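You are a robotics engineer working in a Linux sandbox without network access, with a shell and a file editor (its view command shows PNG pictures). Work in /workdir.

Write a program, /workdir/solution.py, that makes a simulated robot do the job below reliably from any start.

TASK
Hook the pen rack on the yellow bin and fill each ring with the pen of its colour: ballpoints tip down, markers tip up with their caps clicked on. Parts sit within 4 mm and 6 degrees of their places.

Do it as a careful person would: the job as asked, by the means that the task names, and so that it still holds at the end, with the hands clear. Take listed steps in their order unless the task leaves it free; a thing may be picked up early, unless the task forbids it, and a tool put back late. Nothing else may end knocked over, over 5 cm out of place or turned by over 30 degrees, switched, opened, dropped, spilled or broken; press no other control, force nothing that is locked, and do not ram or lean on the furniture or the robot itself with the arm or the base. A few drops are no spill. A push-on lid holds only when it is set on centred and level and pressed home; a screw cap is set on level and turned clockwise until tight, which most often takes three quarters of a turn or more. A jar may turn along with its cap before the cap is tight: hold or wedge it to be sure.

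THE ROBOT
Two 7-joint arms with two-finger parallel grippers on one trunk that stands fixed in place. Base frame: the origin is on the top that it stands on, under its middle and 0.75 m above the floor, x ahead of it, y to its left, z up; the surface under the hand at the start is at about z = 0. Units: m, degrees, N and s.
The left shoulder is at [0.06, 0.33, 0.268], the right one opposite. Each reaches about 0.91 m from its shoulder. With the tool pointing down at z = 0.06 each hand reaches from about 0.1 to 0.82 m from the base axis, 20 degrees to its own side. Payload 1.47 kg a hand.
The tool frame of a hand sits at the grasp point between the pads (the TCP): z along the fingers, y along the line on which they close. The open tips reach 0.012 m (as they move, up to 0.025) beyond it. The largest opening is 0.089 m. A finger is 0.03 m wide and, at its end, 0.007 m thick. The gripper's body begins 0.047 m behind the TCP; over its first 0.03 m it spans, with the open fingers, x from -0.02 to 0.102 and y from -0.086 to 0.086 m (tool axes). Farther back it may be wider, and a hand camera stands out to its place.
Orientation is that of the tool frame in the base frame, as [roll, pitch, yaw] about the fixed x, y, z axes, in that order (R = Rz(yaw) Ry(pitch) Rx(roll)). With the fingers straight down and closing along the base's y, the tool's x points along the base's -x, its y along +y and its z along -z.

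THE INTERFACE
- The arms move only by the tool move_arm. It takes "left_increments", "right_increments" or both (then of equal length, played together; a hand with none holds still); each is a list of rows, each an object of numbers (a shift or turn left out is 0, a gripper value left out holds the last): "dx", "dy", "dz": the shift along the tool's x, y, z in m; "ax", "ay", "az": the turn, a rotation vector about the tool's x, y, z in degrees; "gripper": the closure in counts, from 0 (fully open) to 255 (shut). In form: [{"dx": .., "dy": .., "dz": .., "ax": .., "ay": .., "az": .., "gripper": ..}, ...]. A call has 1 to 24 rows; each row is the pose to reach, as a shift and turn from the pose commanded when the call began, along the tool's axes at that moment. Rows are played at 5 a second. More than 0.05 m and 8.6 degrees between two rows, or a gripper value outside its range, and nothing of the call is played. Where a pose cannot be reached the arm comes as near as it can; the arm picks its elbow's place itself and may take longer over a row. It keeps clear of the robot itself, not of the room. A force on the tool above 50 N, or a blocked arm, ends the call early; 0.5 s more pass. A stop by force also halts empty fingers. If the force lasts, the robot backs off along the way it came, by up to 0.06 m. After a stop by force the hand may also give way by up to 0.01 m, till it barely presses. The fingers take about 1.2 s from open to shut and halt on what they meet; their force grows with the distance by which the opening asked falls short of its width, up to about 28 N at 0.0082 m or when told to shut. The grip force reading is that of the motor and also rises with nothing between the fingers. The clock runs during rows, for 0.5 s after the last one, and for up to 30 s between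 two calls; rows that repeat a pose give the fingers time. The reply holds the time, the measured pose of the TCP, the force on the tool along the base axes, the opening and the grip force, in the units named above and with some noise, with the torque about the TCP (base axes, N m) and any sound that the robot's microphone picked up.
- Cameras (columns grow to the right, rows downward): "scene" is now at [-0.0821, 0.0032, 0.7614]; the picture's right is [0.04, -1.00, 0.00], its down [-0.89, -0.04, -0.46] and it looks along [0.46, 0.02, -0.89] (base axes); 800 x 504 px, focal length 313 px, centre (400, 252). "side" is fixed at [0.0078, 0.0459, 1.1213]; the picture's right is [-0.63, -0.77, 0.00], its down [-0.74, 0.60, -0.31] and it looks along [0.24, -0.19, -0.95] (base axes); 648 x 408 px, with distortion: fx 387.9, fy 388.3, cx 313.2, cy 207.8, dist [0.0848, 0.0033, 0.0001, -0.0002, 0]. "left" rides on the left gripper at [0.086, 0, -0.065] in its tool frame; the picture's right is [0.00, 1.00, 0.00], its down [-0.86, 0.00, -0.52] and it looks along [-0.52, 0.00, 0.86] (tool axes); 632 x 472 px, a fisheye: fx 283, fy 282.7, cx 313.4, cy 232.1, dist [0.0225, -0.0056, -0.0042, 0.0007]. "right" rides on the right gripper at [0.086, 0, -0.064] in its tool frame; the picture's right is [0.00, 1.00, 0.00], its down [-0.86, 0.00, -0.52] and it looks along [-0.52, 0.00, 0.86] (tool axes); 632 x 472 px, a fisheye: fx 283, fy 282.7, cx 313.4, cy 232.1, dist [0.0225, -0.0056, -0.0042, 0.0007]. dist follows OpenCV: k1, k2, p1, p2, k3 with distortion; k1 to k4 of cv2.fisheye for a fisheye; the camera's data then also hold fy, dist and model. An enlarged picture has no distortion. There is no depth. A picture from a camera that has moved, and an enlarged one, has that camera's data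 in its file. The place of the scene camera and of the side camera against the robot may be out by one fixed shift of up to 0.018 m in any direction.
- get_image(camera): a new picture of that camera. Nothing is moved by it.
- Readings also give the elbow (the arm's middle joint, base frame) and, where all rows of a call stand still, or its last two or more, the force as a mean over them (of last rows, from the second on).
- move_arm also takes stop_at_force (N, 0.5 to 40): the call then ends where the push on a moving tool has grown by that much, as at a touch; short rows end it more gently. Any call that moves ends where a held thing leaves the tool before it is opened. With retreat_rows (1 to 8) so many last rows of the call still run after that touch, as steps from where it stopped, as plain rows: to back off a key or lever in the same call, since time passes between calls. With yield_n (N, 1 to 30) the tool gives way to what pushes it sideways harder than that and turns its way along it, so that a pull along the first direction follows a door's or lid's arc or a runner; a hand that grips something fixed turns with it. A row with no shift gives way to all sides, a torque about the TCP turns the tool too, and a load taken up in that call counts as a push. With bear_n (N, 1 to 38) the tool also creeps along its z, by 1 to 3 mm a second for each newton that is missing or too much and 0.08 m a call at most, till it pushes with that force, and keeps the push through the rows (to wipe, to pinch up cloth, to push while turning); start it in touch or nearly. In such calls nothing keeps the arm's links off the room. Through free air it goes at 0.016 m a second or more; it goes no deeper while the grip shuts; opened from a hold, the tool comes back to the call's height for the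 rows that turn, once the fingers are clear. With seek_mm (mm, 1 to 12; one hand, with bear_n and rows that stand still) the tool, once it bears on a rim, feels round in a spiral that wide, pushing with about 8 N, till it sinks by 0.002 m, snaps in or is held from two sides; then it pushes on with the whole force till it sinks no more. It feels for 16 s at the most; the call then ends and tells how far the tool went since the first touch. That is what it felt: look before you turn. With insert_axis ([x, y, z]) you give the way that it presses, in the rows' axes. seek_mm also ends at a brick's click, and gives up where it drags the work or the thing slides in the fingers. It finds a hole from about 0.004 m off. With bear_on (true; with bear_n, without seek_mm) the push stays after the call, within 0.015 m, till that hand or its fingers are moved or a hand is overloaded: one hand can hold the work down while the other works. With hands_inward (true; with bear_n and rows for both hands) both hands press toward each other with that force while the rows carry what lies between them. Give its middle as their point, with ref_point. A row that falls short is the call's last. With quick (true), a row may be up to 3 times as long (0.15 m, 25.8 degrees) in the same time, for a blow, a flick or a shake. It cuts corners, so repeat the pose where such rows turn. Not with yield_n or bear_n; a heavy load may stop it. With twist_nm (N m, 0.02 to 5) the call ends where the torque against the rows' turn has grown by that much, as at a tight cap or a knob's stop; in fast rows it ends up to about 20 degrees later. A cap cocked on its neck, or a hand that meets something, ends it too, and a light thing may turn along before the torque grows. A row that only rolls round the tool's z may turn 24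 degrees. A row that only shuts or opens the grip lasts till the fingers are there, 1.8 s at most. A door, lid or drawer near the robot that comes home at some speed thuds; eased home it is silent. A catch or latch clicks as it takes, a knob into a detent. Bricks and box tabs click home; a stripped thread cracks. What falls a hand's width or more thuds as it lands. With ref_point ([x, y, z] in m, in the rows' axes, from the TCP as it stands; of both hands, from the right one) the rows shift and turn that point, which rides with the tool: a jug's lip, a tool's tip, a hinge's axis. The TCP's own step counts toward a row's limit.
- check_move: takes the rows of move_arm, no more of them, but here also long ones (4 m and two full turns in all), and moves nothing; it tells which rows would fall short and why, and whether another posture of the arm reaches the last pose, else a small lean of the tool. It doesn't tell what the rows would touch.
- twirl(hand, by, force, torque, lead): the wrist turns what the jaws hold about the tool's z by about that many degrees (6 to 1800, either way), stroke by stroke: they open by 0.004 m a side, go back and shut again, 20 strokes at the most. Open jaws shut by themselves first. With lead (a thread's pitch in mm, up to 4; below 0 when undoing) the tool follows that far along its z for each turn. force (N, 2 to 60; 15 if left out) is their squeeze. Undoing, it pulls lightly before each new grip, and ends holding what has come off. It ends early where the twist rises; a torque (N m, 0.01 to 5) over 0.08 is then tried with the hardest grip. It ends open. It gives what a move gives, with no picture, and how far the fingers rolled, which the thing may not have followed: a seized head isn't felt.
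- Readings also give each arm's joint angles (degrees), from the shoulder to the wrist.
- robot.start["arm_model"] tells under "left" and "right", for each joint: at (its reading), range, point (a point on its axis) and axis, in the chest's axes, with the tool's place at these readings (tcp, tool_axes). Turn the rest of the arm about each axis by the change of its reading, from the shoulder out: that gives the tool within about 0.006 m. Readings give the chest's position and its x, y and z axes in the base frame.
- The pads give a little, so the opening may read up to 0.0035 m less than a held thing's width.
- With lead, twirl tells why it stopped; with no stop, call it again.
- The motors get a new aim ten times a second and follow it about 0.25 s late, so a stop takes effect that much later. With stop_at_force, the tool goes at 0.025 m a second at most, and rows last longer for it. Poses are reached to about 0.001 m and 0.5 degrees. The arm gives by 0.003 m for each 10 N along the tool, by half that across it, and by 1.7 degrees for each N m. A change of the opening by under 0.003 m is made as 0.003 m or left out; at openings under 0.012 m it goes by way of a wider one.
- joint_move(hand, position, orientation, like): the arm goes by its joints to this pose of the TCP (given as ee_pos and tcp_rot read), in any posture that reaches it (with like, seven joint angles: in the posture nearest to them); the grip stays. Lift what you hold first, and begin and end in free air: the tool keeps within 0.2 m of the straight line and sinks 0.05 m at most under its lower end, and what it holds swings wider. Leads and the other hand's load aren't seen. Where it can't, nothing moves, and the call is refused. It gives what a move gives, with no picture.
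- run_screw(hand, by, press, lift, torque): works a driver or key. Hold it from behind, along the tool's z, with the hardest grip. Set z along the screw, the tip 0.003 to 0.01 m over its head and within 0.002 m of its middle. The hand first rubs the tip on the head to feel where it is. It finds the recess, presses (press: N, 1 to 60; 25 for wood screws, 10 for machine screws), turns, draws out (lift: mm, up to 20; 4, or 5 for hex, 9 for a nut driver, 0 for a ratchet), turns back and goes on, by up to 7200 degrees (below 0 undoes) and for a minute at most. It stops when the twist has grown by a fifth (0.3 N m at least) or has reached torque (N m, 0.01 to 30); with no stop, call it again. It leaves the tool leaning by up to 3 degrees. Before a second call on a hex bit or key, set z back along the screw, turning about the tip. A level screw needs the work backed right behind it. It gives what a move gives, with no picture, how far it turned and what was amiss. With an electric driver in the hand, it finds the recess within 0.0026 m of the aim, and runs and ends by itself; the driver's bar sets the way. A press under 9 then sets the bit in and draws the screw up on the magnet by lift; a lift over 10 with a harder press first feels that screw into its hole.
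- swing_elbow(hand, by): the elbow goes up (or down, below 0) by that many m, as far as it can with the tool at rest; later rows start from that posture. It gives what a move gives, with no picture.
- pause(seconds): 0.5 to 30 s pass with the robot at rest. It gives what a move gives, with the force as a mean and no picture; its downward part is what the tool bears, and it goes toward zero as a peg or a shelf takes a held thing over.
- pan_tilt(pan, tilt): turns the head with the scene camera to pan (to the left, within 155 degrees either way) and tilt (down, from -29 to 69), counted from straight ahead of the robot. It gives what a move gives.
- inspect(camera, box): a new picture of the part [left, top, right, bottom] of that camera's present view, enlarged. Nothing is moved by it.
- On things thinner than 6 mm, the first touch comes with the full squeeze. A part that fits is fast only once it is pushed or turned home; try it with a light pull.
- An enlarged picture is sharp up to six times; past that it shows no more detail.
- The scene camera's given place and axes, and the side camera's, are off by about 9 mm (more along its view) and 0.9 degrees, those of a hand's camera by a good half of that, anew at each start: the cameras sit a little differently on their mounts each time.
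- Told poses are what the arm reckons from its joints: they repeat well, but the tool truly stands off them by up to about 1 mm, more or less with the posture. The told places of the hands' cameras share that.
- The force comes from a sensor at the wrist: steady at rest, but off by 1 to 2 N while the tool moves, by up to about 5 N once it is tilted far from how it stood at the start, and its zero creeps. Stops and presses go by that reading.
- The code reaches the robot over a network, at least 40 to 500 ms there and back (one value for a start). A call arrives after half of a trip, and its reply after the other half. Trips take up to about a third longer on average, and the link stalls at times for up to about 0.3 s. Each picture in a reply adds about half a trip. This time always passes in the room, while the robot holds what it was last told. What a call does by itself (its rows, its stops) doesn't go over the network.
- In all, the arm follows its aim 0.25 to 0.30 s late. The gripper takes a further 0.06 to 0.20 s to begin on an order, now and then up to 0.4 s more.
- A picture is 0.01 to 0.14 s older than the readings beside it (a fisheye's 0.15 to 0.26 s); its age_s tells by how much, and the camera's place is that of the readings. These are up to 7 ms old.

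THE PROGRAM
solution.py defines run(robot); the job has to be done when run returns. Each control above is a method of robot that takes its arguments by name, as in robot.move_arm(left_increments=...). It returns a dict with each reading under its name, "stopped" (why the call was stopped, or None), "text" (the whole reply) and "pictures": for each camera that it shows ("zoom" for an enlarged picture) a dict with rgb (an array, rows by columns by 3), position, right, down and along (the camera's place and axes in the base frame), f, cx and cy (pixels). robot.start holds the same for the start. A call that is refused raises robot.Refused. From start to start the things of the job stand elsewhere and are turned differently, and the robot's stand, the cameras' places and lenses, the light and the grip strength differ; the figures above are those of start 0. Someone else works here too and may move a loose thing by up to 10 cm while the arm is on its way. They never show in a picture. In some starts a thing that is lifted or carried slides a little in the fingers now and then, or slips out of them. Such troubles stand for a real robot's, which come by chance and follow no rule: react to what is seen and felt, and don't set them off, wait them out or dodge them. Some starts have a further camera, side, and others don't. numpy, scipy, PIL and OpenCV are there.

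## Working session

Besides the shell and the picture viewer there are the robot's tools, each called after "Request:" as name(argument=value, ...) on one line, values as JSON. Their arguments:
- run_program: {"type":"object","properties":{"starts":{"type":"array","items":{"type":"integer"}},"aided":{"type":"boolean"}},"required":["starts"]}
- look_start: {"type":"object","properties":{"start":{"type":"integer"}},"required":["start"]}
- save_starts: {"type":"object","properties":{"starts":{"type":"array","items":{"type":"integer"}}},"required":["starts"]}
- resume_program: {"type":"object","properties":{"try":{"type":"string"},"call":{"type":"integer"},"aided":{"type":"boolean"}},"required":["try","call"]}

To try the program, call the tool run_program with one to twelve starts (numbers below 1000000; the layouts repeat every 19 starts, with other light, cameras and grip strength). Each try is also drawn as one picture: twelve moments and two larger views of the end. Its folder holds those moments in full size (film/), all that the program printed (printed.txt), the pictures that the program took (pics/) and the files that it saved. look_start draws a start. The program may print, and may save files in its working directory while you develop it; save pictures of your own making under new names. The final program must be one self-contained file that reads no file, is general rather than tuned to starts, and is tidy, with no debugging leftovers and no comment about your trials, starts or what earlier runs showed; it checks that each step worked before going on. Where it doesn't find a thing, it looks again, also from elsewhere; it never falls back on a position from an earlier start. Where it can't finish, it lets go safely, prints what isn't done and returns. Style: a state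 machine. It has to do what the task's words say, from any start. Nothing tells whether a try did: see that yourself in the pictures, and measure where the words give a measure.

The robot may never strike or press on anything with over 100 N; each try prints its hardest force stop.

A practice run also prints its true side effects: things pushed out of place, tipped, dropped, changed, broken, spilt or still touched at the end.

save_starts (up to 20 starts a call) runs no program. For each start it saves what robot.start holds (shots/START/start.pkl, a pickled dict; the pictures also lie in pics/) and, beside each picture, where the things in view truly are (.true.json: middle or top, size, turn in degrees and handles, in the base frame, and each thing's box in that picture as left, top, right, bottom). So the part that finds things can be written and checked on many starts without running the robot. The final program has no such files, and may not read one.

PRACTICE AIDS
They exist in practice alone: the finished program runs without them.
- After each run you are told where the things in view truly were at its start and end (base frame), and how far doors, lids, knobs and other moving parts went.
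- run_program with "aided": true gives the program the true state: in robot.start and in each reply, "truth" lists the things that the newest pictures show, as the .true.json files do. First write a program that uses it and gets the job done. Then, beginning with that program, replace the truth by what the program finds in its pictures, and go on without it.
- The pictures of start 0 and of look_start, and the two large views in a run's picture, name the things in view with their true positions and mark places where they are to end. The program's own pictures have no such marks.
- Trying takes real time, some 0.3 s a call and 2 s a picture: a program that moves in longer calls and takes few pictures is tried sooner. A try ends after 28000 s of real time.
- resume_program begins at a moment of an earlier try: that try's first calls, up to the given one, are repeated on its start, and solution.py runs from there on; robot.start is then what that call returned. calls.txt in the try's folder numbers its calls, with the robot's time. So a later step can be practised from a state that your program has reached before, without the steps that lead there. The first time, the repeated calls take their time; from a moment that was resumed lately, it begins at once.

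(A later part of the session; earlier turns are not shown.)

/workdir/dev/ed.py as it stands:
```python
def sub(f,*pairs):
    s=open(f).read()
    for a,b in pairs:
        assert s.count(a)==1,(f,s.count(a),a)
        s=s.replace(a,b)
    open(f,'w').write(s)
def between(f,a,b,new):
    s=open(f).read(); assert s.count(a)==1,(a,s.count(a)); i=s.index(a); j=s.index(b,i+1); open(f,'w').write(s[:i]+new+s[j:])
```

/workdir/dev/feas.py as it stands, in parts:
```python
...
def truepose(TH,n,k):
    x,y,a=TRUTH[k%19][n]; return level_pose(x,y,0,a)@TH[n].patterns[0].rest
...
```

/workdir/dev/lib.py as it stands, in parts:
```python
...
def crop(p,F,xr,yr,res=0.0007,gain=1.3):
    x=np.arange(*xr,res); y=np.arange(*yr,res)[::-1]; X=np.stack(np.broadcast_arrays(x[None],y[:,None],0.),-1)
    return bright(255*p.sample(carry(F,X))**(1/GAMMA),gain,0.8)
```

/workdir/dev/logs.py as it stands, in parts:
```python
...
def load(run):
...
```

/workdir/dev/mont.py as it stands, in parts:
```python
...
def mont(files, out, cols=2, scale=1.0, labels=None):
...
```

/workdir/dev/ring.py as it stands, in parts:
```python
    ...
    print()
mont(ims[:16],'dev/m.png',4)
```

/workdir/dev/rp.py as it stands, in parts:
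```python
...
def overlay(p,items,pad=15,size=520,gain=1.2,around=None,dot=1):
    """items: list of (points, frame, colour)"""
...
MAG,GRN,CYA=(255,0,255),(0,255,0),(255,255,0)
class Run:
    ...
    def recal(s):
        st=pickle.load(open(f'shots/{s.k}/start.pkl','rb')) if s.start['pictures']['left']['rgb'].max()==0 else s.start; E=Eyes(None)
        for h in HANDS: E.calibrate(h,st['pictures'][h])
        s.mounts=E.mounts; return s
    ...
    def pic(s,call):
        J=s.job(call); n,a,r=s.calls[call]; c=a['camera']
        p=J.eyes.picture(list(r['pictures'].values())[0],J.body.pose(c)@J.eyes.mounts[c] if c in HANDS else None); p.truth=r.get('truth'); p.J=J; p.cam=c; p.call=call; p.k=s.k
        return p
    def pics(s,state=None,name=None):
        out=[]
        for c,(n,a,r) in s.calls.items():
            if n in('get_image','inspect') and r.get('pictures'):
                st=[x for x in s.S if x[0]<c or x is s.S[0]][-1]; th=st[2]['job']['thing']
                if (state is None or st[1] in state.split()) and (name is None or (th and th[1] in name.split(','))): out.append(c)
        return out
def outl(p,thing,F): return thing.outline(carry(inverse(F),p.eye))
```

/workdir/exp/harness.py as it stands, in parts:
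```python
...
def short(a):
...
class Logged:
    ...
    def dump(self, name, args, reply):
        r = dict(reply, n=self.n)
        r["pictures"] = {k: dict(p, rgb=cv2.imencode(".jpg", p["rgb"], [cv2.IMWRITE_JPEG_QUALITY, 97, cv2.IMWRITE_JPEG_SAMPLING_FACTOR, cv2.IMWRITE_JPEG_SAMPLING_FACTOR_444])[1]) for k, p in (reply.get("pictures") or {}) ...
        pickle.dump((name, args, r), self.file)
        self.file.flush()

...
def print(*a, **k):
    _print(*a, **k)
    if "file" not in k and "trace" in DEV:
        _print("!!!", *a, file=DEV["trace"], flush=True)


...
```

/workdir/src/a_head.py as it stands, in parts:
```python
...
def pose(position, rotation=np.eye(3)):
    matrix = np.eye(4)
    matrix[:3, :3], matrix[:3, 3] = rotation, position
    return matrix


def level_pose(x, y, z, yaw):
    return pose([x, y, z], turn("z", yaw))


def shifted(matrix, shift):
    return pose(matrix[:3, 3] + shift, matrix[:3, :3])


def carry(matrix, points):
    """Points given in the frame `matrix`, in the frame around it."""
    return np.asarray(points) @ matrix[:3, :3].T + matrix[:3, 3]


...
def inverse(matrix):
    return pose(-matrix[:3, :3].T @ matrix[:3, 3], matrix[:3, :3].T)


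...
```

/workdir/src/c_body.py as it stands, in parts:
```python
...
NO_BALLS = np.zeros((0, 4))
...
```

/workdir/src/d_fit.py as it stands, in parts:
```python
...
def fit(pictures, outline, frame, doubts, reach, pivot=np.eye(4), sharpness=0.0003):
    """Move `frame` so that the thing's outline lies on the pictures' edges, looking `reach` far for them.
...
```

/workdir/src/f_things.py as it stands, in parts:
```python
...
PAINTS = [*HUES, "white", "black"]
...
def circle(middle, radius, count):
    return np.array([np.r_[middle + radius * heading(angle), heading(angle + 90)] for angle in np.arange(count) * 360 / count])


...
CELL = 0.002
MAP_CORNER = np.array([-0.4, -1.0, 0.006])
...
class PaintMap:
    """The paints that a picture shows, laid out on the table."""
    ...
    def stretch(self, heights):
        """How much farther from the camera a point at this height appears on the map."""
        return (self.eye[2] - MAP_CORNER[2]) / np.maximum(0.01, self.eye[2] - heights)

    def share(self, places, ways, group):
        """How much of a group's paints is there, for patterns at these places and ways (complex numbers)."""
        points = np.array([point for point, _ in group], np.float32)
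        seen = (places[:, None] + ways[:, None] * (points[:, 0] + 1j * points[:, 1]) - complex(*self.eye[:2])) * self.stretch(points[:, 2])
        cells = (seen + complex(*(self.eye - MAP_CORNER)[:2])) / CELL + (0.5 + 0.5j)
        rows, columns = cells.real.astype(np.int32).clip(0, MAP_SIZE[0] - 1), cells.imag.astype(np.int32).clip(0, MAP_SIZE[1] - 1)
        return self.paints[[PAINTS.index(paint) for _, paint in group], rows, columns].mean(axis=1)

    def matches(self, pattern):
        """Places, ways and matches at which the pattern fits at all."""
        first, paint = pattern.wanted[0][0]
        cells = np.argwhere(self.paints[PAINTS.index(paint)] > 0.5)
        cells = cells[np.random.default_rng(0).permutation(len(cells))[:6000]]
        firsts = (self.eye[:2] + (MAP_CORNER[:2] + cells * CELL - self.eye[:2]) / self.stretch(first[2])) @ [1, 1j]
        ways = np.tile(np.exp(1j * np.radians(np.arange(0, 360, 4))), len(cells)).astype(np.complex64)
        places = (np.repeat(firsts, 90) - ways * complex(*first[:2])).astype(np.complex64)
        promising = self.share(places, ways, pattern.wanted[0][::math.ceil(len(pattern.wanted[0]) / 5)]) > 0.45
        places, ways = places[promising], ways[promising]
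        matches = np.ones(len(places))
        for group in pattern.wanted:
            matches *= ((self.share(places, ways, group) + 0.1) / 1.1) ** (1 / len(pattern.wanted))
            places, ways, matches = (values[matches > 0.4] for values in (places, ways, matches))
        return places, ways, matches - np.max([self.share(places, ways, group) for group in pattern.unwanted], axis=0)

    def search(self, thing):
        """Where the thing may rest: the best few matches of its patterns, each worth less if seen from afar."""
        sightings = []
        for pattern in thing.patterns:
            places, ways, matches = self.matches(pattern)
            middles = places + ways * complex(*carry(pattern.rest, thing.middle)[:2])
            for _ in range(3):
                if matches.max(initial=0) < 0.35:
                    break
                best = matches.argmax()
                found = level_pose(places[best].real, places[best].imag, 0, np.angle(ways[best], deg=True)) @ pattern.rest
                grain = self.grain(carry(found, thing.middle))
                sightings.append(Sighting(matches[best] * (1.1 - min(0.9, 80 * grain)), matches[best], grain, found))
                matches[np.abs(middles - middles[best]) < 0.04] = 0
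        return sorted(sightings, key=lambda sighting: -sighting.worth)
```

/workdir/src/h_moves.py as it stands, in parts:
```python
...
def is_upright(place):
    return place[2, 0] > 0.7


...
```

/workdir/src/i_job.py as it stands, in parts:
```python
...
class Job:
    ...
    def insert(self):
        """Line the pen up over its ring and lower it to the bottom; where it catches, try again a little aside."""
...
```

```bash
cd /workdir; cat > /tmp/e1.py <<'EOF'
import sys; sys.path.insert(0,'dev')
from ed import *
between('src/f_things.py','    def matches(self, pattern):','    def search(self, thing):','''    def matches(self, pattern, places, ways):
        """How well the pattern fits at these places and ways."""
        wanted = [(self.share(places, ways, group) + 0.1) / 1.1 for group in pattern.wanted]
        return np.prod(wanted, axis=0) ** (1 / len(wanted)) - np.max([self.share(places, ways, group) for group in pattern.unwanted], axis=0)

    def match(self, thing, place):
        """How well the thing's paints fit if it rests at this place."""
        pattern = min(thing.patterns, key=lambda pattern: abs(pattern.rest[2, 3] - place[2, 3]))
        level = place @ inverse(pattern.rest)
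        return self.matches(pattern, np.array([complex(*level[:2, 3])]), np.array([complex(*level[:2, 0])]))[0]

    def candidates(self, pattern):
        """Places and ways at which the pattern may fit."""
        first, paint = pattern.wanted[0][0]
        cells = np.argwhere(self.paints[PAINTS.index(paint)] > 0.5)
        cells = cells[np.random.default_rng(0).permutation(len(cells))[:6000]]
        firsts = (self.eye[:2] + (MAP_CORNER[:2] + cells * CELL - self.eye[:2]) / self.stretch(first[2])) @ [1, 1j]
        ways = np.tile(np.exp(1j * np.radians(np.arange(0, 360, 4))), len(cells)).astype(np.complex64)
        places = (np.repeat(firsts, 90) - ways * complex(*first[:2])).astype(np.complex64)
        tests = [(pattern.wanted[0][::math.ceil(len(pattern.wanted[0]) / 5)], 0.45)] + [(group, 0.05) for group in pattern.wanted[1:]]
        for group, least in tests:
            promising = self.share(places, ways, group) > least
            places, ways = places[promising], ways[promising]
        return places, ways

''')
sub('src/f_things.py',("            places, ways, matches = self.matches(pattern)\n","            places, ways = self.candidates(pattern)\n            matches = self.matches(pattern, places, ways)\n"))
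EOF
cp -r src /tmp/src_before; python3 /tmp/e1.py
cat > dev/exam.py <<'EOF'
"""replay examine pictures: found + match at fitted pose; true/false"""
import sys,time; sys.path.insert(0,'dev')
from rp import *
from feas import truepose
out=[]
for name in sys.argv[1:]:
    try: R=Run(name)
    except Exception as e: print(name,e); continue
    R.recal()
    for i,(n,st,d) in enumerate(R.S):
        if st!='examine': continue
        end=R.S[i+1][0] if i+1<len(R.S) else n+6
        cs=[c for c in range(n+1,end+1) if c in R.calls and R.calls[c][0] in('get_image','inspect')]
        if not cs: continue
        try: p=R.pic(cs[0])
        except Exception as e: print(name,n,repr(e)); continue
        J=p.J; th=J.thing=J.things[J.thing.name]; mid=J.table.middle(th.name,J.sighting)
        if not hasattr(J,'tall'): J.tall=NO_BALLS
        pm=PaintMap(p); near=[s for s in pm.search(th) if np.linalg.norm(J.table.middle(th.name,s)-mid)<0.04]
        tr=[t for t in (p.truth or [])]
        tm=carry(truepose(J.things,th.name,R.k),th.middle); true=np.linalg.norm((tm-mid)[:2])<0.03
        nxt=R.S[i+1][1] if i+1<len(R.S) else '?'
        line=f"{R.name[:3]}/{R.k} {n} {th.name:10s} {'T' if true else 'F'} {nxt:6s} m={np.round([s.match for s in near],2)}"
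        if near and len(cs)>1:
            z=R.pic(cs[1]); res=[]
            for s in near:
                middle, upright = carry(s.pose, th.middle), is_upright(s.pose)
                for yaw in ((0,) if upright or th.name=='rack' else (0,180)):
                    g=level_pose(*middle, yaw) @ pose(-middle) @ s.pose
                    for aside in (0,0.004,-0.004):
                        gg=shifted(g,aside*g[:3,1])
                        pl,f=fit([z], th.outline, gg, (0.005, 0.004, 0, 0, 0, 0 if upright else 3), 0.01, inverse(gg) @ pose(carry(gg,th.middle)) if upright else pose(th.middle))
                        res.append((f,pm.match(th,pl),yaw,aside,pl))
            b=max(res,key=lambda r:r[0]+r[1]); o=max([r for r in res if r[2]!=b[2]],key=lambda r:r[0]+r[1],default=(0,0))
            line+=f" best f={b[0]:.2f} m={b[1]:.2f} sum={b[0]+b[1]:.2f} y{b[2]} a{b[3]*1000:.0f} flip {o[0]:.2f}+{o[1]:.2f} err={np.round((carry(b[4],th.middle)-tm)[:2]*1000,1) if true else ''}"
            out.append((R.name,n,th.name,true,res))
        print(line,flush=True)
pickle.dump(out,open(f'/tmp/exam_{sys.argv[1]}.pkl','wb'))
EOF
(timeout 560 python3 dev/exam.py 032_start8 030_start4 029_start3 027_start7 025_start1 > /tmp/x1.txt 2>&1 &); timeout 560 python3 dev/exam.py 032_start9 030_start9 028_start4 027_start8 023_start2 > /tmp/x2.txt 2>&1; sleep 20; cat /tmp/x1.txt /tmp/x2.txt
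```

```text
032/8 28 rack       T grasp  m=[1.] best f=0.98 m=1.00 sum=1.98 y0 a0 flip 0.00+0.00 err=[1.4 0.2]
032/8 53 black      T find   m=[0.94] best f=0.61 m=0.38 sum=0.99 y0 a0 flip 0.53+0.28 err=[5. 3.]
032/8 59 black      F find   m=[0.5]
032/8 65 black      F find   m=[0.53]
032/8 70 teal       T grasp  m=[1.] best f=0.89 m=0.93 sum=1.82 y0 a0 flip 0.73+0.38 err=[-1.2  0.2]
032/8 102 orange     T grasp  m=[1.] best f=0.96 m=0.82 sum=1.78 y0 a0 flip 0.57+-0.16 err=[ 1.  -0.5]
032/8 134 purple     T grasp  m=[0.99] best f=0.88 m=0.68 sum=1.56 y0 a4 flip 0.54+0.14 err=[ 0.7 -0.3]
032/8 180 black      F find   m=[]
032/8 185 black      F find   m=[0.73] best f=0.46 m=0.24 sum=0.70 y0 a4 flip 0.44+-0.24 err=
032/8 193 black      T grasp  m=[0.89] best f=0.84 m=0.59 sum=1.43 y0 a-4 flip 0.65+0.16 err=[-0.4  1.1]
032/8 210 black      F grasp  m=[1.] best f=0.98 m=0.75 sum=1.73 y0 a0 flip 0.74+0.34 err=
032/8 251 orange cap T grasp  m=[1.   0.99] best f=1.00 m=0.98 sum=1.98 y0 a0 flip 0.53+0.77 err=[-0.2 -1.3]
032/8 280 purple cap T grasp  m=[1. 1.] best f=1.00 m=1.00 sum=2.00 y0 a0 flip 0.52+0.77 err=[ 0.8 -1.1]
032/8 309 red        T grasp  m=[0.9] best f=0.74 m=0.63 sum=1.36 y0 a0 flip 0.43+0.43 err=[-0.7  2.6]
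032/8 349 blue       T grasp  m=[0.75] best f=0.70 m=0.45 sum=1.15 y0 a4 flip 0.48+0.44 err=[-2.4  0.3]
032/8 393 white      T grasp  m=[0.98 0.54] best f=0.85 m=0.97 sum=1.82 y0 a-4 flip 0.72+0.15 err=[-0.3  1.8]
032/8 411 white      F grasp  m=[1.] best f=0.72 m=1.00 sum=1.72 y0 a0 flip 0.55+0.29 err=
032/8 474 clear      T grasp  m=[1.] best f=0.73 m=0.91 sum=1.64 y0 a0 flip 0.49+0.16 err=[-7.2  0.3]
030/4 19 rack       T grasp  m=[1.] best f=0.97 m=1.00 sum=1.97 y0 a4 flip 0.00+0.00 err=[0.7 0.2]
030/4 43 black      T grasp  m=[0.99] best f=0.84 m=0.69 sum=1.53 y0 a-4 flip 0.62+0.28 err=[ 0.6 -0.8]
030/4 79 teal       T grasp  m=[0.98] best f=0.89 m=0.77 sum=1.66 y0 a0 flip 0.70+0.41 err=[-1.   0.7]
030/4 119 orange     T grasp  m=[0.95] best f=0.92 m=0.91 sum=1.83 y0 a-4 flip 0.47+0.20 err=[-1.2 -1.3]
030/4 149 purple     T find   m=[1.]
030/4 160 purple     F find   m=[0.58] best f=0.30 m=0.16 sum=0.46 y0 a0 flip 0.26+0.01 err=
030/4 179 purple     F find   m=[]
030/4 183 purple     F find   m=[]
030/4 187 purple     F find   m=[0.38] best f=0.23 m=0.08 sum=0.32 y180 a0 flip 0.25+0.05 err=
030/4 198 purple     F find   m=[]
030/4 203 purple     F find   m=[0.58] best f=0.30 m=0.15 sum=0.46 y0 a0 flip 0.42+-0.16 err=
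030/4 208 purple     T grasp  m=[1.] best f=0.91 m=0.69 sum=1.60 y0 a0 flip 0.53+0.06 err=[-0.8 -0. ]
030/4 241 orange cap T grasp  m=[1.   0.77] best f=1.00 m=1.00 sum=2.00 y0 a0 flip 0.27+0.60 err=[-0.3 -0. ]
030/4 268 purple cap F find   m=[1. 1.] best f=1.00 m=1.00 sum=2.00 y0 a0 flip 0.93+1.00 err=
030/4 273 purple cap F find   m=[0.83 0.75 0.58] best f=0.27 m=0.57 sum=0.84 y0 a-4 flip 0.44+0.00 err=
030/4 278 purple cap F grasp  m=[1. 1.] best f=0.97 m=1.00 sum=1.97 y180 a0 flip 0.90+1.00 err=
030/4 293 purple cap F find   m=[1. 1.] best f=1.00 m=1.00 sum=2.00 y0 a4 flip 0.92+1.00 err=
030/4 298 purple cap F find   m=[0.83 0.52] best f=0.40 m=0.64 sum=1.04 y0 a4 flip 0.22+0.27 err=
030/4 303 purple cap F find   m=[0.83 0.52] best f=0.45 m=0.25 sum=0.70 y0 a4 flip 0.23+0.05 err=
030/4 308 purple cap F grasp  m=[1.   0.96] best f=0.93 m=1.00 sum=1.93 y0 a0 flip 0.78+1.00 err=
030/4 349 red        T grasp  m=[0.94] best f=0.79 m=0.76 sum=1.55 y0 a4 flip 0.52+0.69 err=[-2.2  0.7]
030/4 380 white      T grasp  m=[0.97] best f=0.89 m=0.94 sum=1.83 y0 a4 flip 0.68+0.24 err=[-1.7 -0.4]
030/4 411 blue       T grasp  m=[0.93] best f=0.76 m=0.71 sum=1.48 y0 a4 flip 0.52+0.54 err=[-1.2 -1.8]
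030/4 442 clear      T grasp  m=[1.] best f=0.75 m=1.00 sum=1.75 y0 a4 flip 0.55+0.20 err=[ 1.9 -0.8]
027/7 19 rack       T grasp  m=[0.97] best f=0.98 m=0.98 sum=1.95 y0 a-4 flip 0.00+0.00 err=[0.3 0.2]
027/7 51 black      T grasp  m=[0.99] best f=0.92 m=0.74 sum=1.65 y0 a-4 flip 0.71+0.26 err=[ 0.3 -0.2]
027/7 97 teal       T grasp  m=[1.] best f=0.93 m=0.80 sum=1.72 y0 a0 flip 0.71+0.40 err=[-0.5  0.3]
027/7 129 orange     T grasp  m=[1.] best f=0.99 m=0.81 sum=1.81 y0 a0 flip 0.57+-0.09 err=[ 1.1 -0.4]
027/7 159 purple     T grasp  m=[1.] best f=0.86 m=0.89 sum=1.75 y0 a0 flip 0.49+-0.10 err=[0.6 0.5]
027/7 191 orange cap T grasp  m=[1.   0.77] best f=1.00 m=1.00 sum=2.00 y0 a0 flip 0.13+0.55 err=[ 0.6 -0.8]
027/7 217 purple cap T grasp  m=[1.   0.77] best f=0.98 m=1.00 sum=1.98 y0 a4 flip 0.53+0.77 err=[-0.5 -0.6]
027/7 243 red        T grasp  m=[0.67] best f=0.76 m=0.67 sum=1.42 y0 a0 flip 0.47+0.63 err=[-0.7  0.6]
027/7 274 white      T grasp  m=[0.87] best f=0.87 m=1.00 sum=1.87 y0 a4 flip 0.64+0.23 err=[-0.1 -0.2]
027/7 304 blue       T grasp  m=[0.94] best f=0.84 m=0.76 sum=1.61 y0 a0 flip 0.49+0.80 err=[ 0.4 -1.1]
027/7 338 clear      T grasp  m=[0.95] best f=0.64 m=0.46 sum=1.10 y0 a0 flip 0.53+0.13 err=[ 1.6 -1.4]
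027/7 353 clear      F grasp  m=[0.99] best f=0.80 m=0.96 sum=1.76 y0 a0 flip 0.48+0.22 err=
025/1 79 teal       T grasp  m=[1.] best f=0.96 m=0.96 sum=1.92 y0 a0 flip 0.72+0.38 err=[-0.4  1.1]
025/1 113 orange     T grasp  m=[1.] best f=0.83 m=1.00 sum=1.83 y0 a-4 flip 0.35+0.22 err=[ 0.2 -0.8]
025/1 156 purple     T grasp  m=[0.96] best f=0.88 m=0.88 sum=1.76 y0 a4 flip 0.44+0.41 err=[-0.2 -0.6]
025/1 188 orange cap T grasp  m=[1.   0.98] best f=1.00 m=1.00 sum=2.00 y0 a0 flip 0.53+0.77 err=[0.4 0.3]
025/1 246 purple cap T grasp  m=[1.   0.77] best f=1.00 m=0.82 sum=1.82 y0 a0 flip 0.34+-0.18 err=[ 1.  -0.5]
025/1 279 purple cap F find   m=[0.83 0.66 0.54] best f=0.57 m=0.49 sum=1.06 y0 a4 flip 0.54+0.40 err=
025/1 289 purple cap F find   m=[0.83 0.7 ] best f=0.50 m=0.50 sum=1.00 y0 a-4 flip 0.50+0.19 err=
025/1 299 purple cap F find   m=[0.87 0.77] best f=0.42 m=0.42 sum=0.84 y0 a0 flip 0.53+0.15 err=
025/1 310 red        T grasp  m=[0.98] best f=0.68 m=0.82 sum=1.50 y0 a0 flip 0.51+0.58 err=[-1.   1.3]
025/1 341 white      T grasp  m=[0.95] best f=0.89 m=0.91 sum=1.80 y0 a4 flip 0.71+0.28 err=[-1.1  0.8]
025/1 376 blue       T grasp  m=[0.86] best f=0.70 m=0.74 sum=1.44 y0 a4 flip 0.48+0.60 err=[-1.2 -1.6]
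025/1 399 blue       F grasp  m=[0.77] best f=0.73 m=0.58 sum=1.31 y0 a0 flip 0.46+0.41 err=
025/1 436 clear      T grasp  m=[0.74] best f=0.67 m=0.75 sum=1.42 y0 a-4 flip 0.51+0.11 err=[ 1.5 -0.4]
025/1 455 clear      F grasp  m=[0.98] best f=0.75 m=0.93 sum=1.69 y0 a4 flip 0.44+0.19 err=
032/9 31 rack       T grasp  m=[0.97] best f=0.94 m=0.97 sum=1.91 y0 a0 flip 0.00+0.00 err=[-0.1  0.3]
032/9 56 black      T grasp  m=[0.89] best f=0.78 m=0.67 sum=1.45 y0 a0 flip 0.63+0.22 err=[-0.1  0. ]
032/9 98 teal       T grasp  m=[0.87] best f=0.92 m=0.58 sum=1.50 y0 a0 flip 0.77+0.39 err=[0.9 1. ]
032/9 119 teal       F grasp  m=[1.] best f=0.88 m=0.91 sum=1.78 y0 a-4 flip 0.71+0.73 err=
032/9 152 orange     T grasp  m=[0.98] best f=0.92 m=0.89 sum=1.82 y0 a0 flip 0.45+0.16 err=[-1.4 -1.4]
032/9 186 purple     T grasp  m=[0.79] best f=0.80 m=0.60 sum=1.41 y0 a-4 flip 0.46+-0.05 err=[-0.9 -0.9]
032/9 221 orange cap T grasp  m=[1.] best f=0.98 m=1.00 sum=1.98 y0 a0 flip 0.00+0.00 err=[-0.2 -0.2]
032/9 249 purple cap T grasp  m=[1.   0.77] best f=0.98 m=1.00 sum=1.98 y0 a0 flip 0.53+0.77 err=[ 0.6 -0.5]
032/9 287 red        T grasp  m=[0.85] best f=0.75 m=0.71 sum=1.47 y0 a-4 flip 0.47+0.64 err=[-1.3  0.4]
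032/9 323 white      T grasp  m=[1.] best f=0.87 m=1.00 sum=1.87 y0 a0 flip 0.66+0.23 err=[-1.1 -0.3]
032/9 364 blue       T grasp  m=[0.77] best f=0.71 m=0.45 sum=1.16 y0 a0 flip 0.54+0.43 err=[-0.9 -0.8]
032/9 391 blue       F grasp  m=[0.7] best f=0.65 m=0.59 sum=1.24 y0 a0 flip 0.46+0.48 err=
032/9 433 clear      T find   m=[0.91] best f=0.58 m=0.70 sum=1.28 y0 a-4 flip 0.52+0.18 err=[ 2.1 -1.4]
032/9 443 clear      F find   m=[]
032/9 455 clear      F find   m=[]
032/9 467 clear      F find   m=[0.62] best f=0.20 m=0.41 sum=0.61 y0 a-4 flip 0.19+-0.09 err=
032/9 481 clear      F find   m=[]
032/9 487 clear      F find   m=[0.65] best f=0.57 m=0.27 sum=0.83 y180 a-4 flip 0.18+0.38 err=
032/9 493 clear      F find   m=[]
032/9 497 clear      F find   m=[]
032/9 502 clear      F find   m=[]
032/9 506 clear      F find   m=[0.76] best f=0.33 m=0.17 sum=0.50 y0 a0 flip 0.31+-0.20 err=
032/9 523 clear      T grasp  m=[0.88] best f=0.64 m=0.59 sum=1.23 y0 a4 flip 0.55+0.16 err=[ 2.1 -1.2]
032/9 549 clear      F grasp  m=[0.99] best f=0.72 m=0.80 sum=1.52 y0 a-4 flip 0.45+0.19 err=
030/9 20 rack       T grasp  m=[0.97] best f=0.95 m=0.97 sum=1.92 y0 a0 flip 0.00+0.00 err=[0.2 0.2]
030/9 44 black      T grasp  m=[0.94] best f=0.80 m=0.66 sum=1.46 y0 a4 flip 0.63+0.25 err=[0.3 0. ]
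030/9 88 teal       T grasp  m=[1.] best f=0.82 m=0.74 sum=1.56 y0 a0 flip 0.66+0.32 err=[0.8 0.9]
030/9 115 teal       F grasp  m=[1.] best f=0.92 m=0.90 sum=1.82 y0 a-4 flip 0.75+0.83 err=
030/9 144 orange     T grasp  m=[1.] best f=0.94 m=0.87 sum=1.82 y0 a0 flip 0.46+0.15 err=[-1.  -1.1]
030/9 174 purple     T grasp  m=[0.75] best f=0.79 m=0.65 sum=1.44 y0 a-4 flip 0.44+0.18 err=[-0.9 -0.6]
030/9 204 purple cap T grasp  m=[1.   0.77] best f=1.00 m=1.00 sum=2.00 y0 a0 flip 0.23+0.55 err=[ 0.6 -0.4]
030/9 237 orange cap F find   m=[1.   0.74] best f=0.68 m=1.00 sum=1.68 y180 a0 flip 0.57+1.00 err=
030/9 245 orange cap F find   m=[1.] best f=0.55 m=-0.24 sum=0.31 y0 a0 flip 0.00+0.00 err=
030/9 250 orange cap F find   m=[1. 1.] best f=0.53 m=0.09 sum=0.62 y180 a0 flip 0.50+0.09 err=
030/9 260 orange cap F find   m=[]
030/9 266 orange cap F find   m=[0.7] best f=0.27 m=0.65 sum=0.92 y180 a0 flip 0.18+0.29 err=
030/9 288 orange cap F find   m=[]
030/9 292 orange cap F find   m=[]
030/9 307 red        T find   m=[0.52 0.45] best f=0.42 m=0.41 sum=0.83 y180 a-4 flip 0.36+0.35 err=[17.9 35.3]
030/9 313 red        F find   m=[0.9] best f=0.46 m=0.71 sum=1.17 y0 a-4 flip 0.43+0.73 err=
030/9 323 red        F find   m=[0.87] best f=0.50 m=0.77 sum=1.27 y180 a4 flip 0.42+0.79 err=
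030/9 329 red        F find   m=[0.85] best f=0.46 m=0.79 sum=1.25 y180 a4 flip 0.46+0.79 err=
030/9 339 red        F find   m=[0.91] best f=0.41 m=0.76 sum=1.17 y180 a0 flip 0.46+0.68 err=
030/9 349 red        F grasp  m=[0.91] best f=0.42 m=0.74 sum=1.16 y180 a0 flip 0.47+0.68 err=
030/9 359 red        F find   m=[0.9] best f=0.44 m=0.78 sum=1.22 y180 a0 flip 0.47+0.68 err=
030/9 365 red        F find   m=[0.91] best f=0.43 m=0.73 sum=1.17 y180 a4 flip 0.47+0.68 err=
030/9 370 red        F grasp  m=[0.9] best f=0.48 m=0.68 sum=1.16 y0 a4 flip 0.42+0.74 err=
030/9 381 white      T grasp  m=[1.] best f=0.88 m=0.99 sum=1.87 y0 a0 flip 0.66+0.29 err=[-1.4 -0.2]
030/9 437 blue       T grasp  m=[0.86] best f=0.67 m=0.45 sum=1.12 y0 a4 flip 0.51+0.44 err=[-1.1 -0.9]
030/9 458 blue       F grasp  m=[0.66] best f=0.68 m=0.53 sum=1.21 y0 a4 flip 0.44+0.46 err=
030/9 506 red        F find   m=[0.86] best f=0.49 m=0.81 sum=1.30 y180 a0 flip 0.42+0.80 err=
030/9 512 red        F find   m=[0.86] best f=0.46 m=0.80 sum=1.26 y180 a-4 flip 0.44+0.65 err=
030/9 525 red        F grasp  m=[0.91] best f=0.49 m=0.69 sum=1.18 y0 a-4 flip 0.42+0.68 err=
030/9 535 red        F find   m=[0.9] best f=0.42 m=0.74 sum=1.16 y180 a4 flip 0.47+0.63 err=
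030/9 541 red        F find   m=[0.91] best f=0.44 m=0.84 sum=1.28 y0 a-4 flip 0.45+0.79 err=
030/9 547 red        F grasp  m=[0.9] best f=0.45 m=0.73 sum=1.18 y180 a4 flip 0.47+0.68 err=
030/9 557 red        F find   m=[0.9] best f=0.51 m=0.73 sum=1.23 y180 a0 flip 0.55+0.68 err=
030/9 563 red        F grasp  m=[0.89] best f=0.51 m=0.76 sum=1.27 y180 a-4 flip 0.52+0.68 err=
030/9 573 red        F find   m=[0.9] best f=0.50 m=0.74 sum=1.25 y180 a0 flip 0.53+0.68 err=
030/9 579 red        F grasp  m=[0.9] best f=0.51 m=0.74 sum=1.25 y180 a4 flip 0.51+0.69 err=
030/9 589 red        F find   m=[0.92] best f=0.43 m=0.73 sum=1.17 y180 a4 flip 0.46+0.67 err=
030/9 595 red        F find   m=[0.9] best f=0.44 m=0.74 sum=1.18 y180 a0 flip 0.47+0.72 err=
030/9 601 red        F grasp  m=[0.92] best f=0.49 m=0.73 sum=1.22 y0 a0 flip 0.43+0.77 err=
030/9 611 red        F find   m=[0.9] best f=0.53 m=0.72 sum=1.25 y180 a0 flip 0.53+0.68 err=
030/9 617 red        F grasp  m=[0.89] best f=0.49 m=0.77 sum=1.27 y180 a0 flip 0.52+0.68 err=
030/9 627 red        F find   m=[0.91] best f=0.44 m=0.79 sum=1.23 y180 a-4 flip 0.47+0.68 err=
030/9 633 red        F find   m=[0.91] best f=0.49 m=0.68 sum=1.17 y0 a4 flip 0.43+0.71 err=
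030/9 639 red        F grasp  m=[0.9] best f=0.44 m=0.77 sum=1.21 y180 a-4 flip 0.49+0.68 err=
030/9 650 clear      T grasp  m=[0.92] best f=0.61 m=0.89 sum=1.51 y0 a4 flip 0.53+0.17 err=[ 1.9 -1.3]
030/9 661 clear      F grasp  m=[1.] best f=0.78 m=0.93 sum=1.71 y0 a4 flip 0.54+0.07 err=
028/4 19 rack       T grasp  m=[0.98] best f=0.97 m=0.99 sum=1.96 y0 a-4 flip 0.00+0.00 err=[ 0.2 -0.1]
028/4 34 rack       T grasp  m=[0.98] best f=0.96 m=0.98 sum=1.94 y0 a0 flip 0.00+0.00 err=[-0.7  1.2]
028/4 52 rack       T grasp  m=[0.98] best f=0.96 m=0.95 sum=1.91 y0 a4 flip 0.00+0.00 err=[-0.4  1.3]
028/4 66 rack       T grasp  m=[0.93] best f=0.97 m=0.92 sum=1.89 y0 a4 flip 0.00+0.00 err=[ 8.9 -6.7]
028/4 81 rack       T grasp  m=[0.98] best f=0.96 m=0.98 sum=1.94 y0 a-4 flip 0.00+0.00 err=[-0.4  1.3]
028/4 96 rack       T grasp  m=[0.93] best f=0.97 m=0.93 sum=1.91 y0 a0 flip 0.00+0.00 err=[ 0.  -0.3]
028/4 114 rack       T grasp  m=[1.] best f=0.97 m=0.99 sum=1.96 y0 a-4 flip 0.00+0.00 err=[0.6 0.7]
027/8 18 rack       T grasp  m=[1.] best f=0.98 m=1.00 sum=1.98 y0 a0 flip 0.00+0.00 err=[1.9 0.4]
027/8 28 rack       T find   m=[]
027/8 31 rack       F grasp  m=[0.99] best f=0.97 m=0.99 sum=1.96 y0 a0 flip 0.00+0.00 err=
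027/8 57 black      T grasp  m=[0.99] best f=0.79 m=0.73 sum=1.52 y0 a0 flip 0.62+0.17 err=[ 0.4 -2.3]
027/8 99 teal       T grasp  m=[1.] best f=0.90 m=0.96 sum=1.86 y0 a4 flip 0.71+0.68 err=[-1.9 -0.1]
027/8 134 orange     T grasp  m=[1.] best f=0.93 m=0.94 sum=1.87 y0 a0 flip 0.49+0.20 err=[0.7 0.5]
027/8 165 purple     T grasp  m=[0.95] best f=0.87 m=0.66 sum=1.53 y0 a0 flip 0.51+-0.00 err=[ 1.  -0.2]
027/8 196 orange cap T grasp  m=[1.   0.96] best f=1.00 m=0.98 sum=1.98 y0 a0 flip 0.55+0.77 err=[-0.6 -1.1]
027/8 222 purple cap T grasp  m=[1. 1.] best f=1.00 m=1.00 sum=2.00 y0 a0 flip 0.53+0.77 err=[ 0.7 -1.2]
027/8 248 red        T grasp  m=[0.84] best f=0.68 m=0.45 sum=1.13 y0 a4 flip 0.42+0.43 err=[-0.7  3. ]
027/8 282 white      T grasp  m=[0.95] best f=0.82 m=0.99 sum=1.80 y0 a-4 flip 0.61+0.16 err=[-0.8  2.6]
027/8 291 white      T grasp  m=[0.97] best f=0.86 m=0.96 sum=1.82 y0 a0 flip 0.64+0.16 err=[-1.2  2. ]
027/8 300 white      T grasp  m=[0.95] best f=0.87 m=0.96 sum=1.83 y0 a-4 flip 0.61+0.21 err=[-1.1  2. ]
027/8 309 white      T grasp  m=[0.99] best f=0.81 m=0.99 sum=1.80 y0 a0 flip 0.64+0.18 err=[-1.   2.5]
027/8 318 white      T grasp  m=[0.97] best f=0.87 m=0.96 sum=1.83 y0 a0 flip 0.59+0.19 err=[-1.2  2. ]
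027/8 327 white      T grasp  m=[0.96] best f=0.87 m=0.95 sum=1.82 y0 a0 flip 0.59+0.23 err=[-1.   2.2]
027/8 336 white      T grasp  m=[0.95] best f=0.84 m=0.96 sum=1.80 y0 a0 flip 0.60+0.19 err=[-1.2  2. ]
027/8 346 blue       T grasp  m=[0.64] best f=0.69 m=0.45 sum=1.14 y0 a0 flip 0.48+0.43 err=[-2.6  0.5]
027/8 393 clear      T grasp  m=[0.92] best f=0.83 m=0.76 sum=1.59 y0 a0 flip 0.48+0.12 err=[ 0.2 -2. ]
023_start2 167 TypeError("Grip.__new__() missing 1 required positional argument: 'cost'")
023_start2 189 TypeError("Grip.__new__() missing 1 required positional argument: 'cost'")
023_start2 211 TypeError("Grip.__new__() missing 1 required positional argument: 'cost'")
023_start2 215 TypeError("Grip.__new__() missing 1 required positional argument: 'cost'")
023_start2 218 TypeError("Grip.__new__() missing 1 required positional argument: 'cost'")
023_start2 221 TypeError("Grip.__new__() missing 1 required positional argument: 'cost'")
```

```bash
cd /workdir; cat > dev/strips.py <<'EOF'
import sys,time; sys.path.insert(0,'dev')
from rp import *
D=sum((pickle.load(open(f,'rb')) for f in glob.glob('/tmp/exam_*.pkl')),[])
want=[a.split(':') for a in sys.argv[1:]]; RS={}; ims=[]
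for w in want:
    rn,n,name,true,res=[d for d in D if d[0].startswith(w[0][:3]) and d[0].endswith('start'+w[0][4:]) and d[1]==int(w[1])][0]
    R=RS.setdefault(rn,None) or Run(rn).recal(); RS[rn]=R
    cs=[c for c in range(n+1,n+6) if c in R.calls and R.calls[c][0]=='inspect']; z=R.pic(cs[0]); th=z.J.things[name]
    b=max(res,key=lambda r:r[0]); F=b[4]
    im=crop(z,F,(-0.015,0.16),(-0.02,0.02),res=0.0004,gain=1.2)
    for y in (-th.radius,th.radius): 
        for x in (0,th.length): cv2.circle(im,(int((x+0.015)/0.0004),int((0.02-y)/0.0004)),2,MAG,-1)
    cv2.putText(im,f"{w[0]} {n} {name} f={b[0]:.2f} m={b[1]:.2f}",(2,10),0,0.38,(0,255,0),1); ims.append(im)
mont(ims,'dev/m.png',3)
EOF
timeout 300 python3 dev/strips.py 032/8:53 032/8:193 032/9:56 030/4:43 027/7:51 032/8:134 032/8:309 030/4:349 027/7:243 030/9:313 030/9:557 030/9:307 032/8:349 032/9:364 027/7:304 032/9:433 027/7:338 032/8:474 032/9:487 032/9:523 030/4:442
```

```text
(no output)
```

View /workdir/dev/m.png

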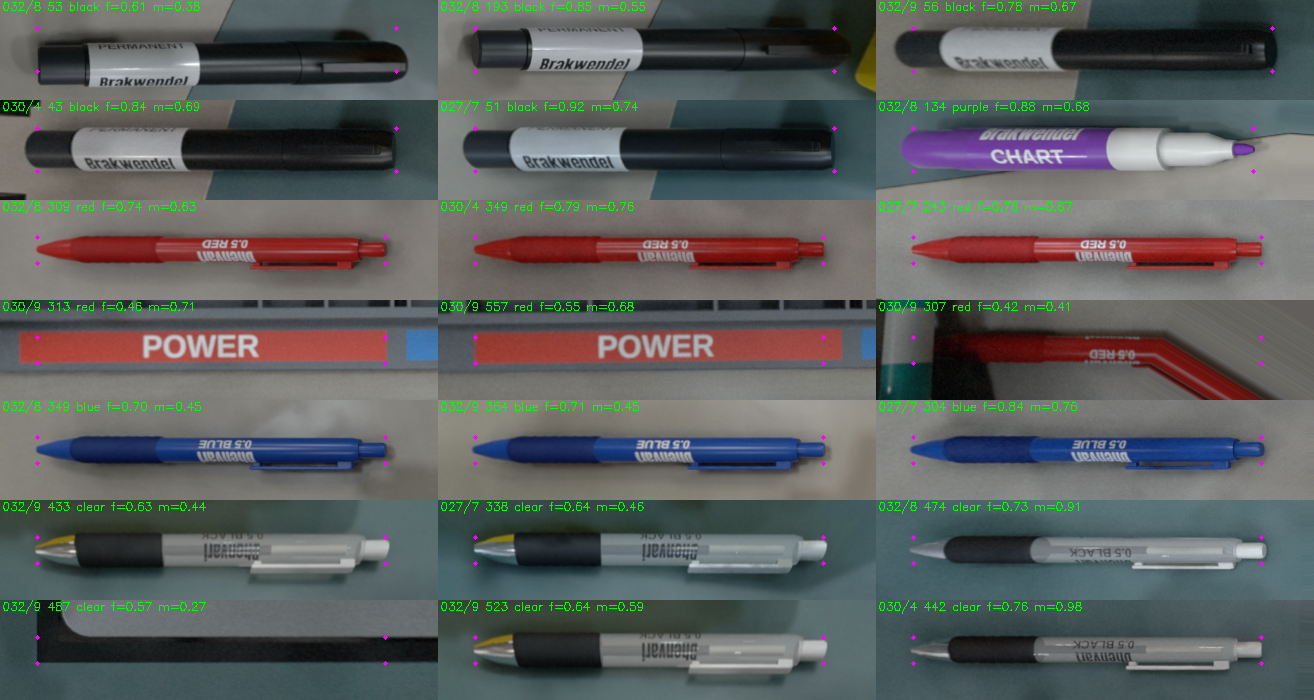

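```bash
cd /workdir; cat > /tmp/t1.py <<'EOF'
import sys,time; sys.path.insert(0,'dev')
from rp import *
from feas import truepose
R=Run('032_start8').recal(); cs=[c for c in range(54,58) if R.calls[c][0] in('get_image','inspect')]; p,z=R.pic(cs[0]),R.pic(cs[1]); th=z.J.things['black']
T=truepose(z.J.things,'black',8); s=PaintMap(p).search(th)[0]; print(short(inverse(T)@s.pose))
for g in (T,s.pose):
  for reach,d in ((0.003,(0.002,0.001,0,0,0,1)),(0.01,(0.005,0.004,0,0,0,3)),(0.016,(0.006,0.005,0,0,0,4)),(0.025,(0.008,0.006,0,0,0,5))):
    pl,f=fit([z],th.outline,g,d,reach,pose(th.middle)); print(reach,short(inverse(T)@pl),f)
    pl,f=fit([p,z],th.outline,g,d,reach,pose(th.middle)); print('   both',short(inverse(T)@pl),f)
print(z.eye,T[:3,3],z.focal,z.size)
pl,f=fit([z],th.outline,s.pose,(0.005,0.004,0,0,0,3),0.01,pose(th.middle))
mont([overlay(z,[(outl(z,th,T),T,GRN),(outl(z,th,pl),pl,MAG)],size=700,gain=1.5)],'dev/m.png',1)
EOF
timeout 200 python3 /tmp/t1.py
```

```text
<[ 0.7 -2.8  0. ] rv[0. 0. 4.] yaw4.0>
0.003 <[-0.5 -0.   0. ] rv[0.  0.  0.2] yaw0.2> 0.898876404494382
   both <[-0.5 -0.1  0. ] rv[0.  0.  0.2] yaw0.2> 0.8398876404494382
0.01 <[-0.5  6.3  0. ] rv[ 0.   0.  -0.4] yaw-0.4> 0.6067415730337079
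   both <[-0.6  6.2  0. ] rv[ 0.   0.  -0.3] yaw-0.3> 0.6179775280898876
0.016 <[-0.5  6.4  0. ] rv[ 0.   0.  -0.4] yaw-0.4> 0.601123595505618
   both <[-0.6  6.1  0. ] rv[ 0.   0.  -0.3] yaw-0.3> 0.6179775280898876
0.025 <[-0.5  6.3  0. ] rv[ 0.   0.  -0.4] yaw-0.4> 0.6067415730337079
   both <[-0.6  6.1  0. ] rv[ 0.   0.  -0.3] yaw-0.3> 0.6067415730337079
0.003 <[-0.5  2.   0. ] rv[0.  0.  2.4] yaw2.4> 0.5280898876404494
   both <[-0.6  1.6  0. ] rv[0.  0.  2.6] yaw2.6> 0.5168539325842697
0.01 <[-0.5  6.3  0. ] rv[ 0.   0.  -0.4] yaw-0.4> 0.6123595505617978
   both <[-0.6  6.1  0. ] rv[ 0.   0.  -0.3] yaw-0.3> 0.6151685393258427
0.016 <[-0.5  6.3  0. ] rv[ 0.   0.  -0.4] yaw-0.4> 0.6123595505617978
   both <[-0.6  6.1  0. ] rv[ 0.   0.  -0.3] yaw-0.3> 0.6179775280898876
0.025 <[-0.5  6.3  0. ] rv[ 0.   0.  -0.4] yaw-0.4> 0.5955056179775281
   both <[-0.6  6.1  0. ] rv[ 0.   0.  -0.3] yaw-0.3> 0.6179775280898876
[0.2382 0.5864 0.2066] [0.2092 0.5661 0.0088] [703.2 703.2] [632 632]
```

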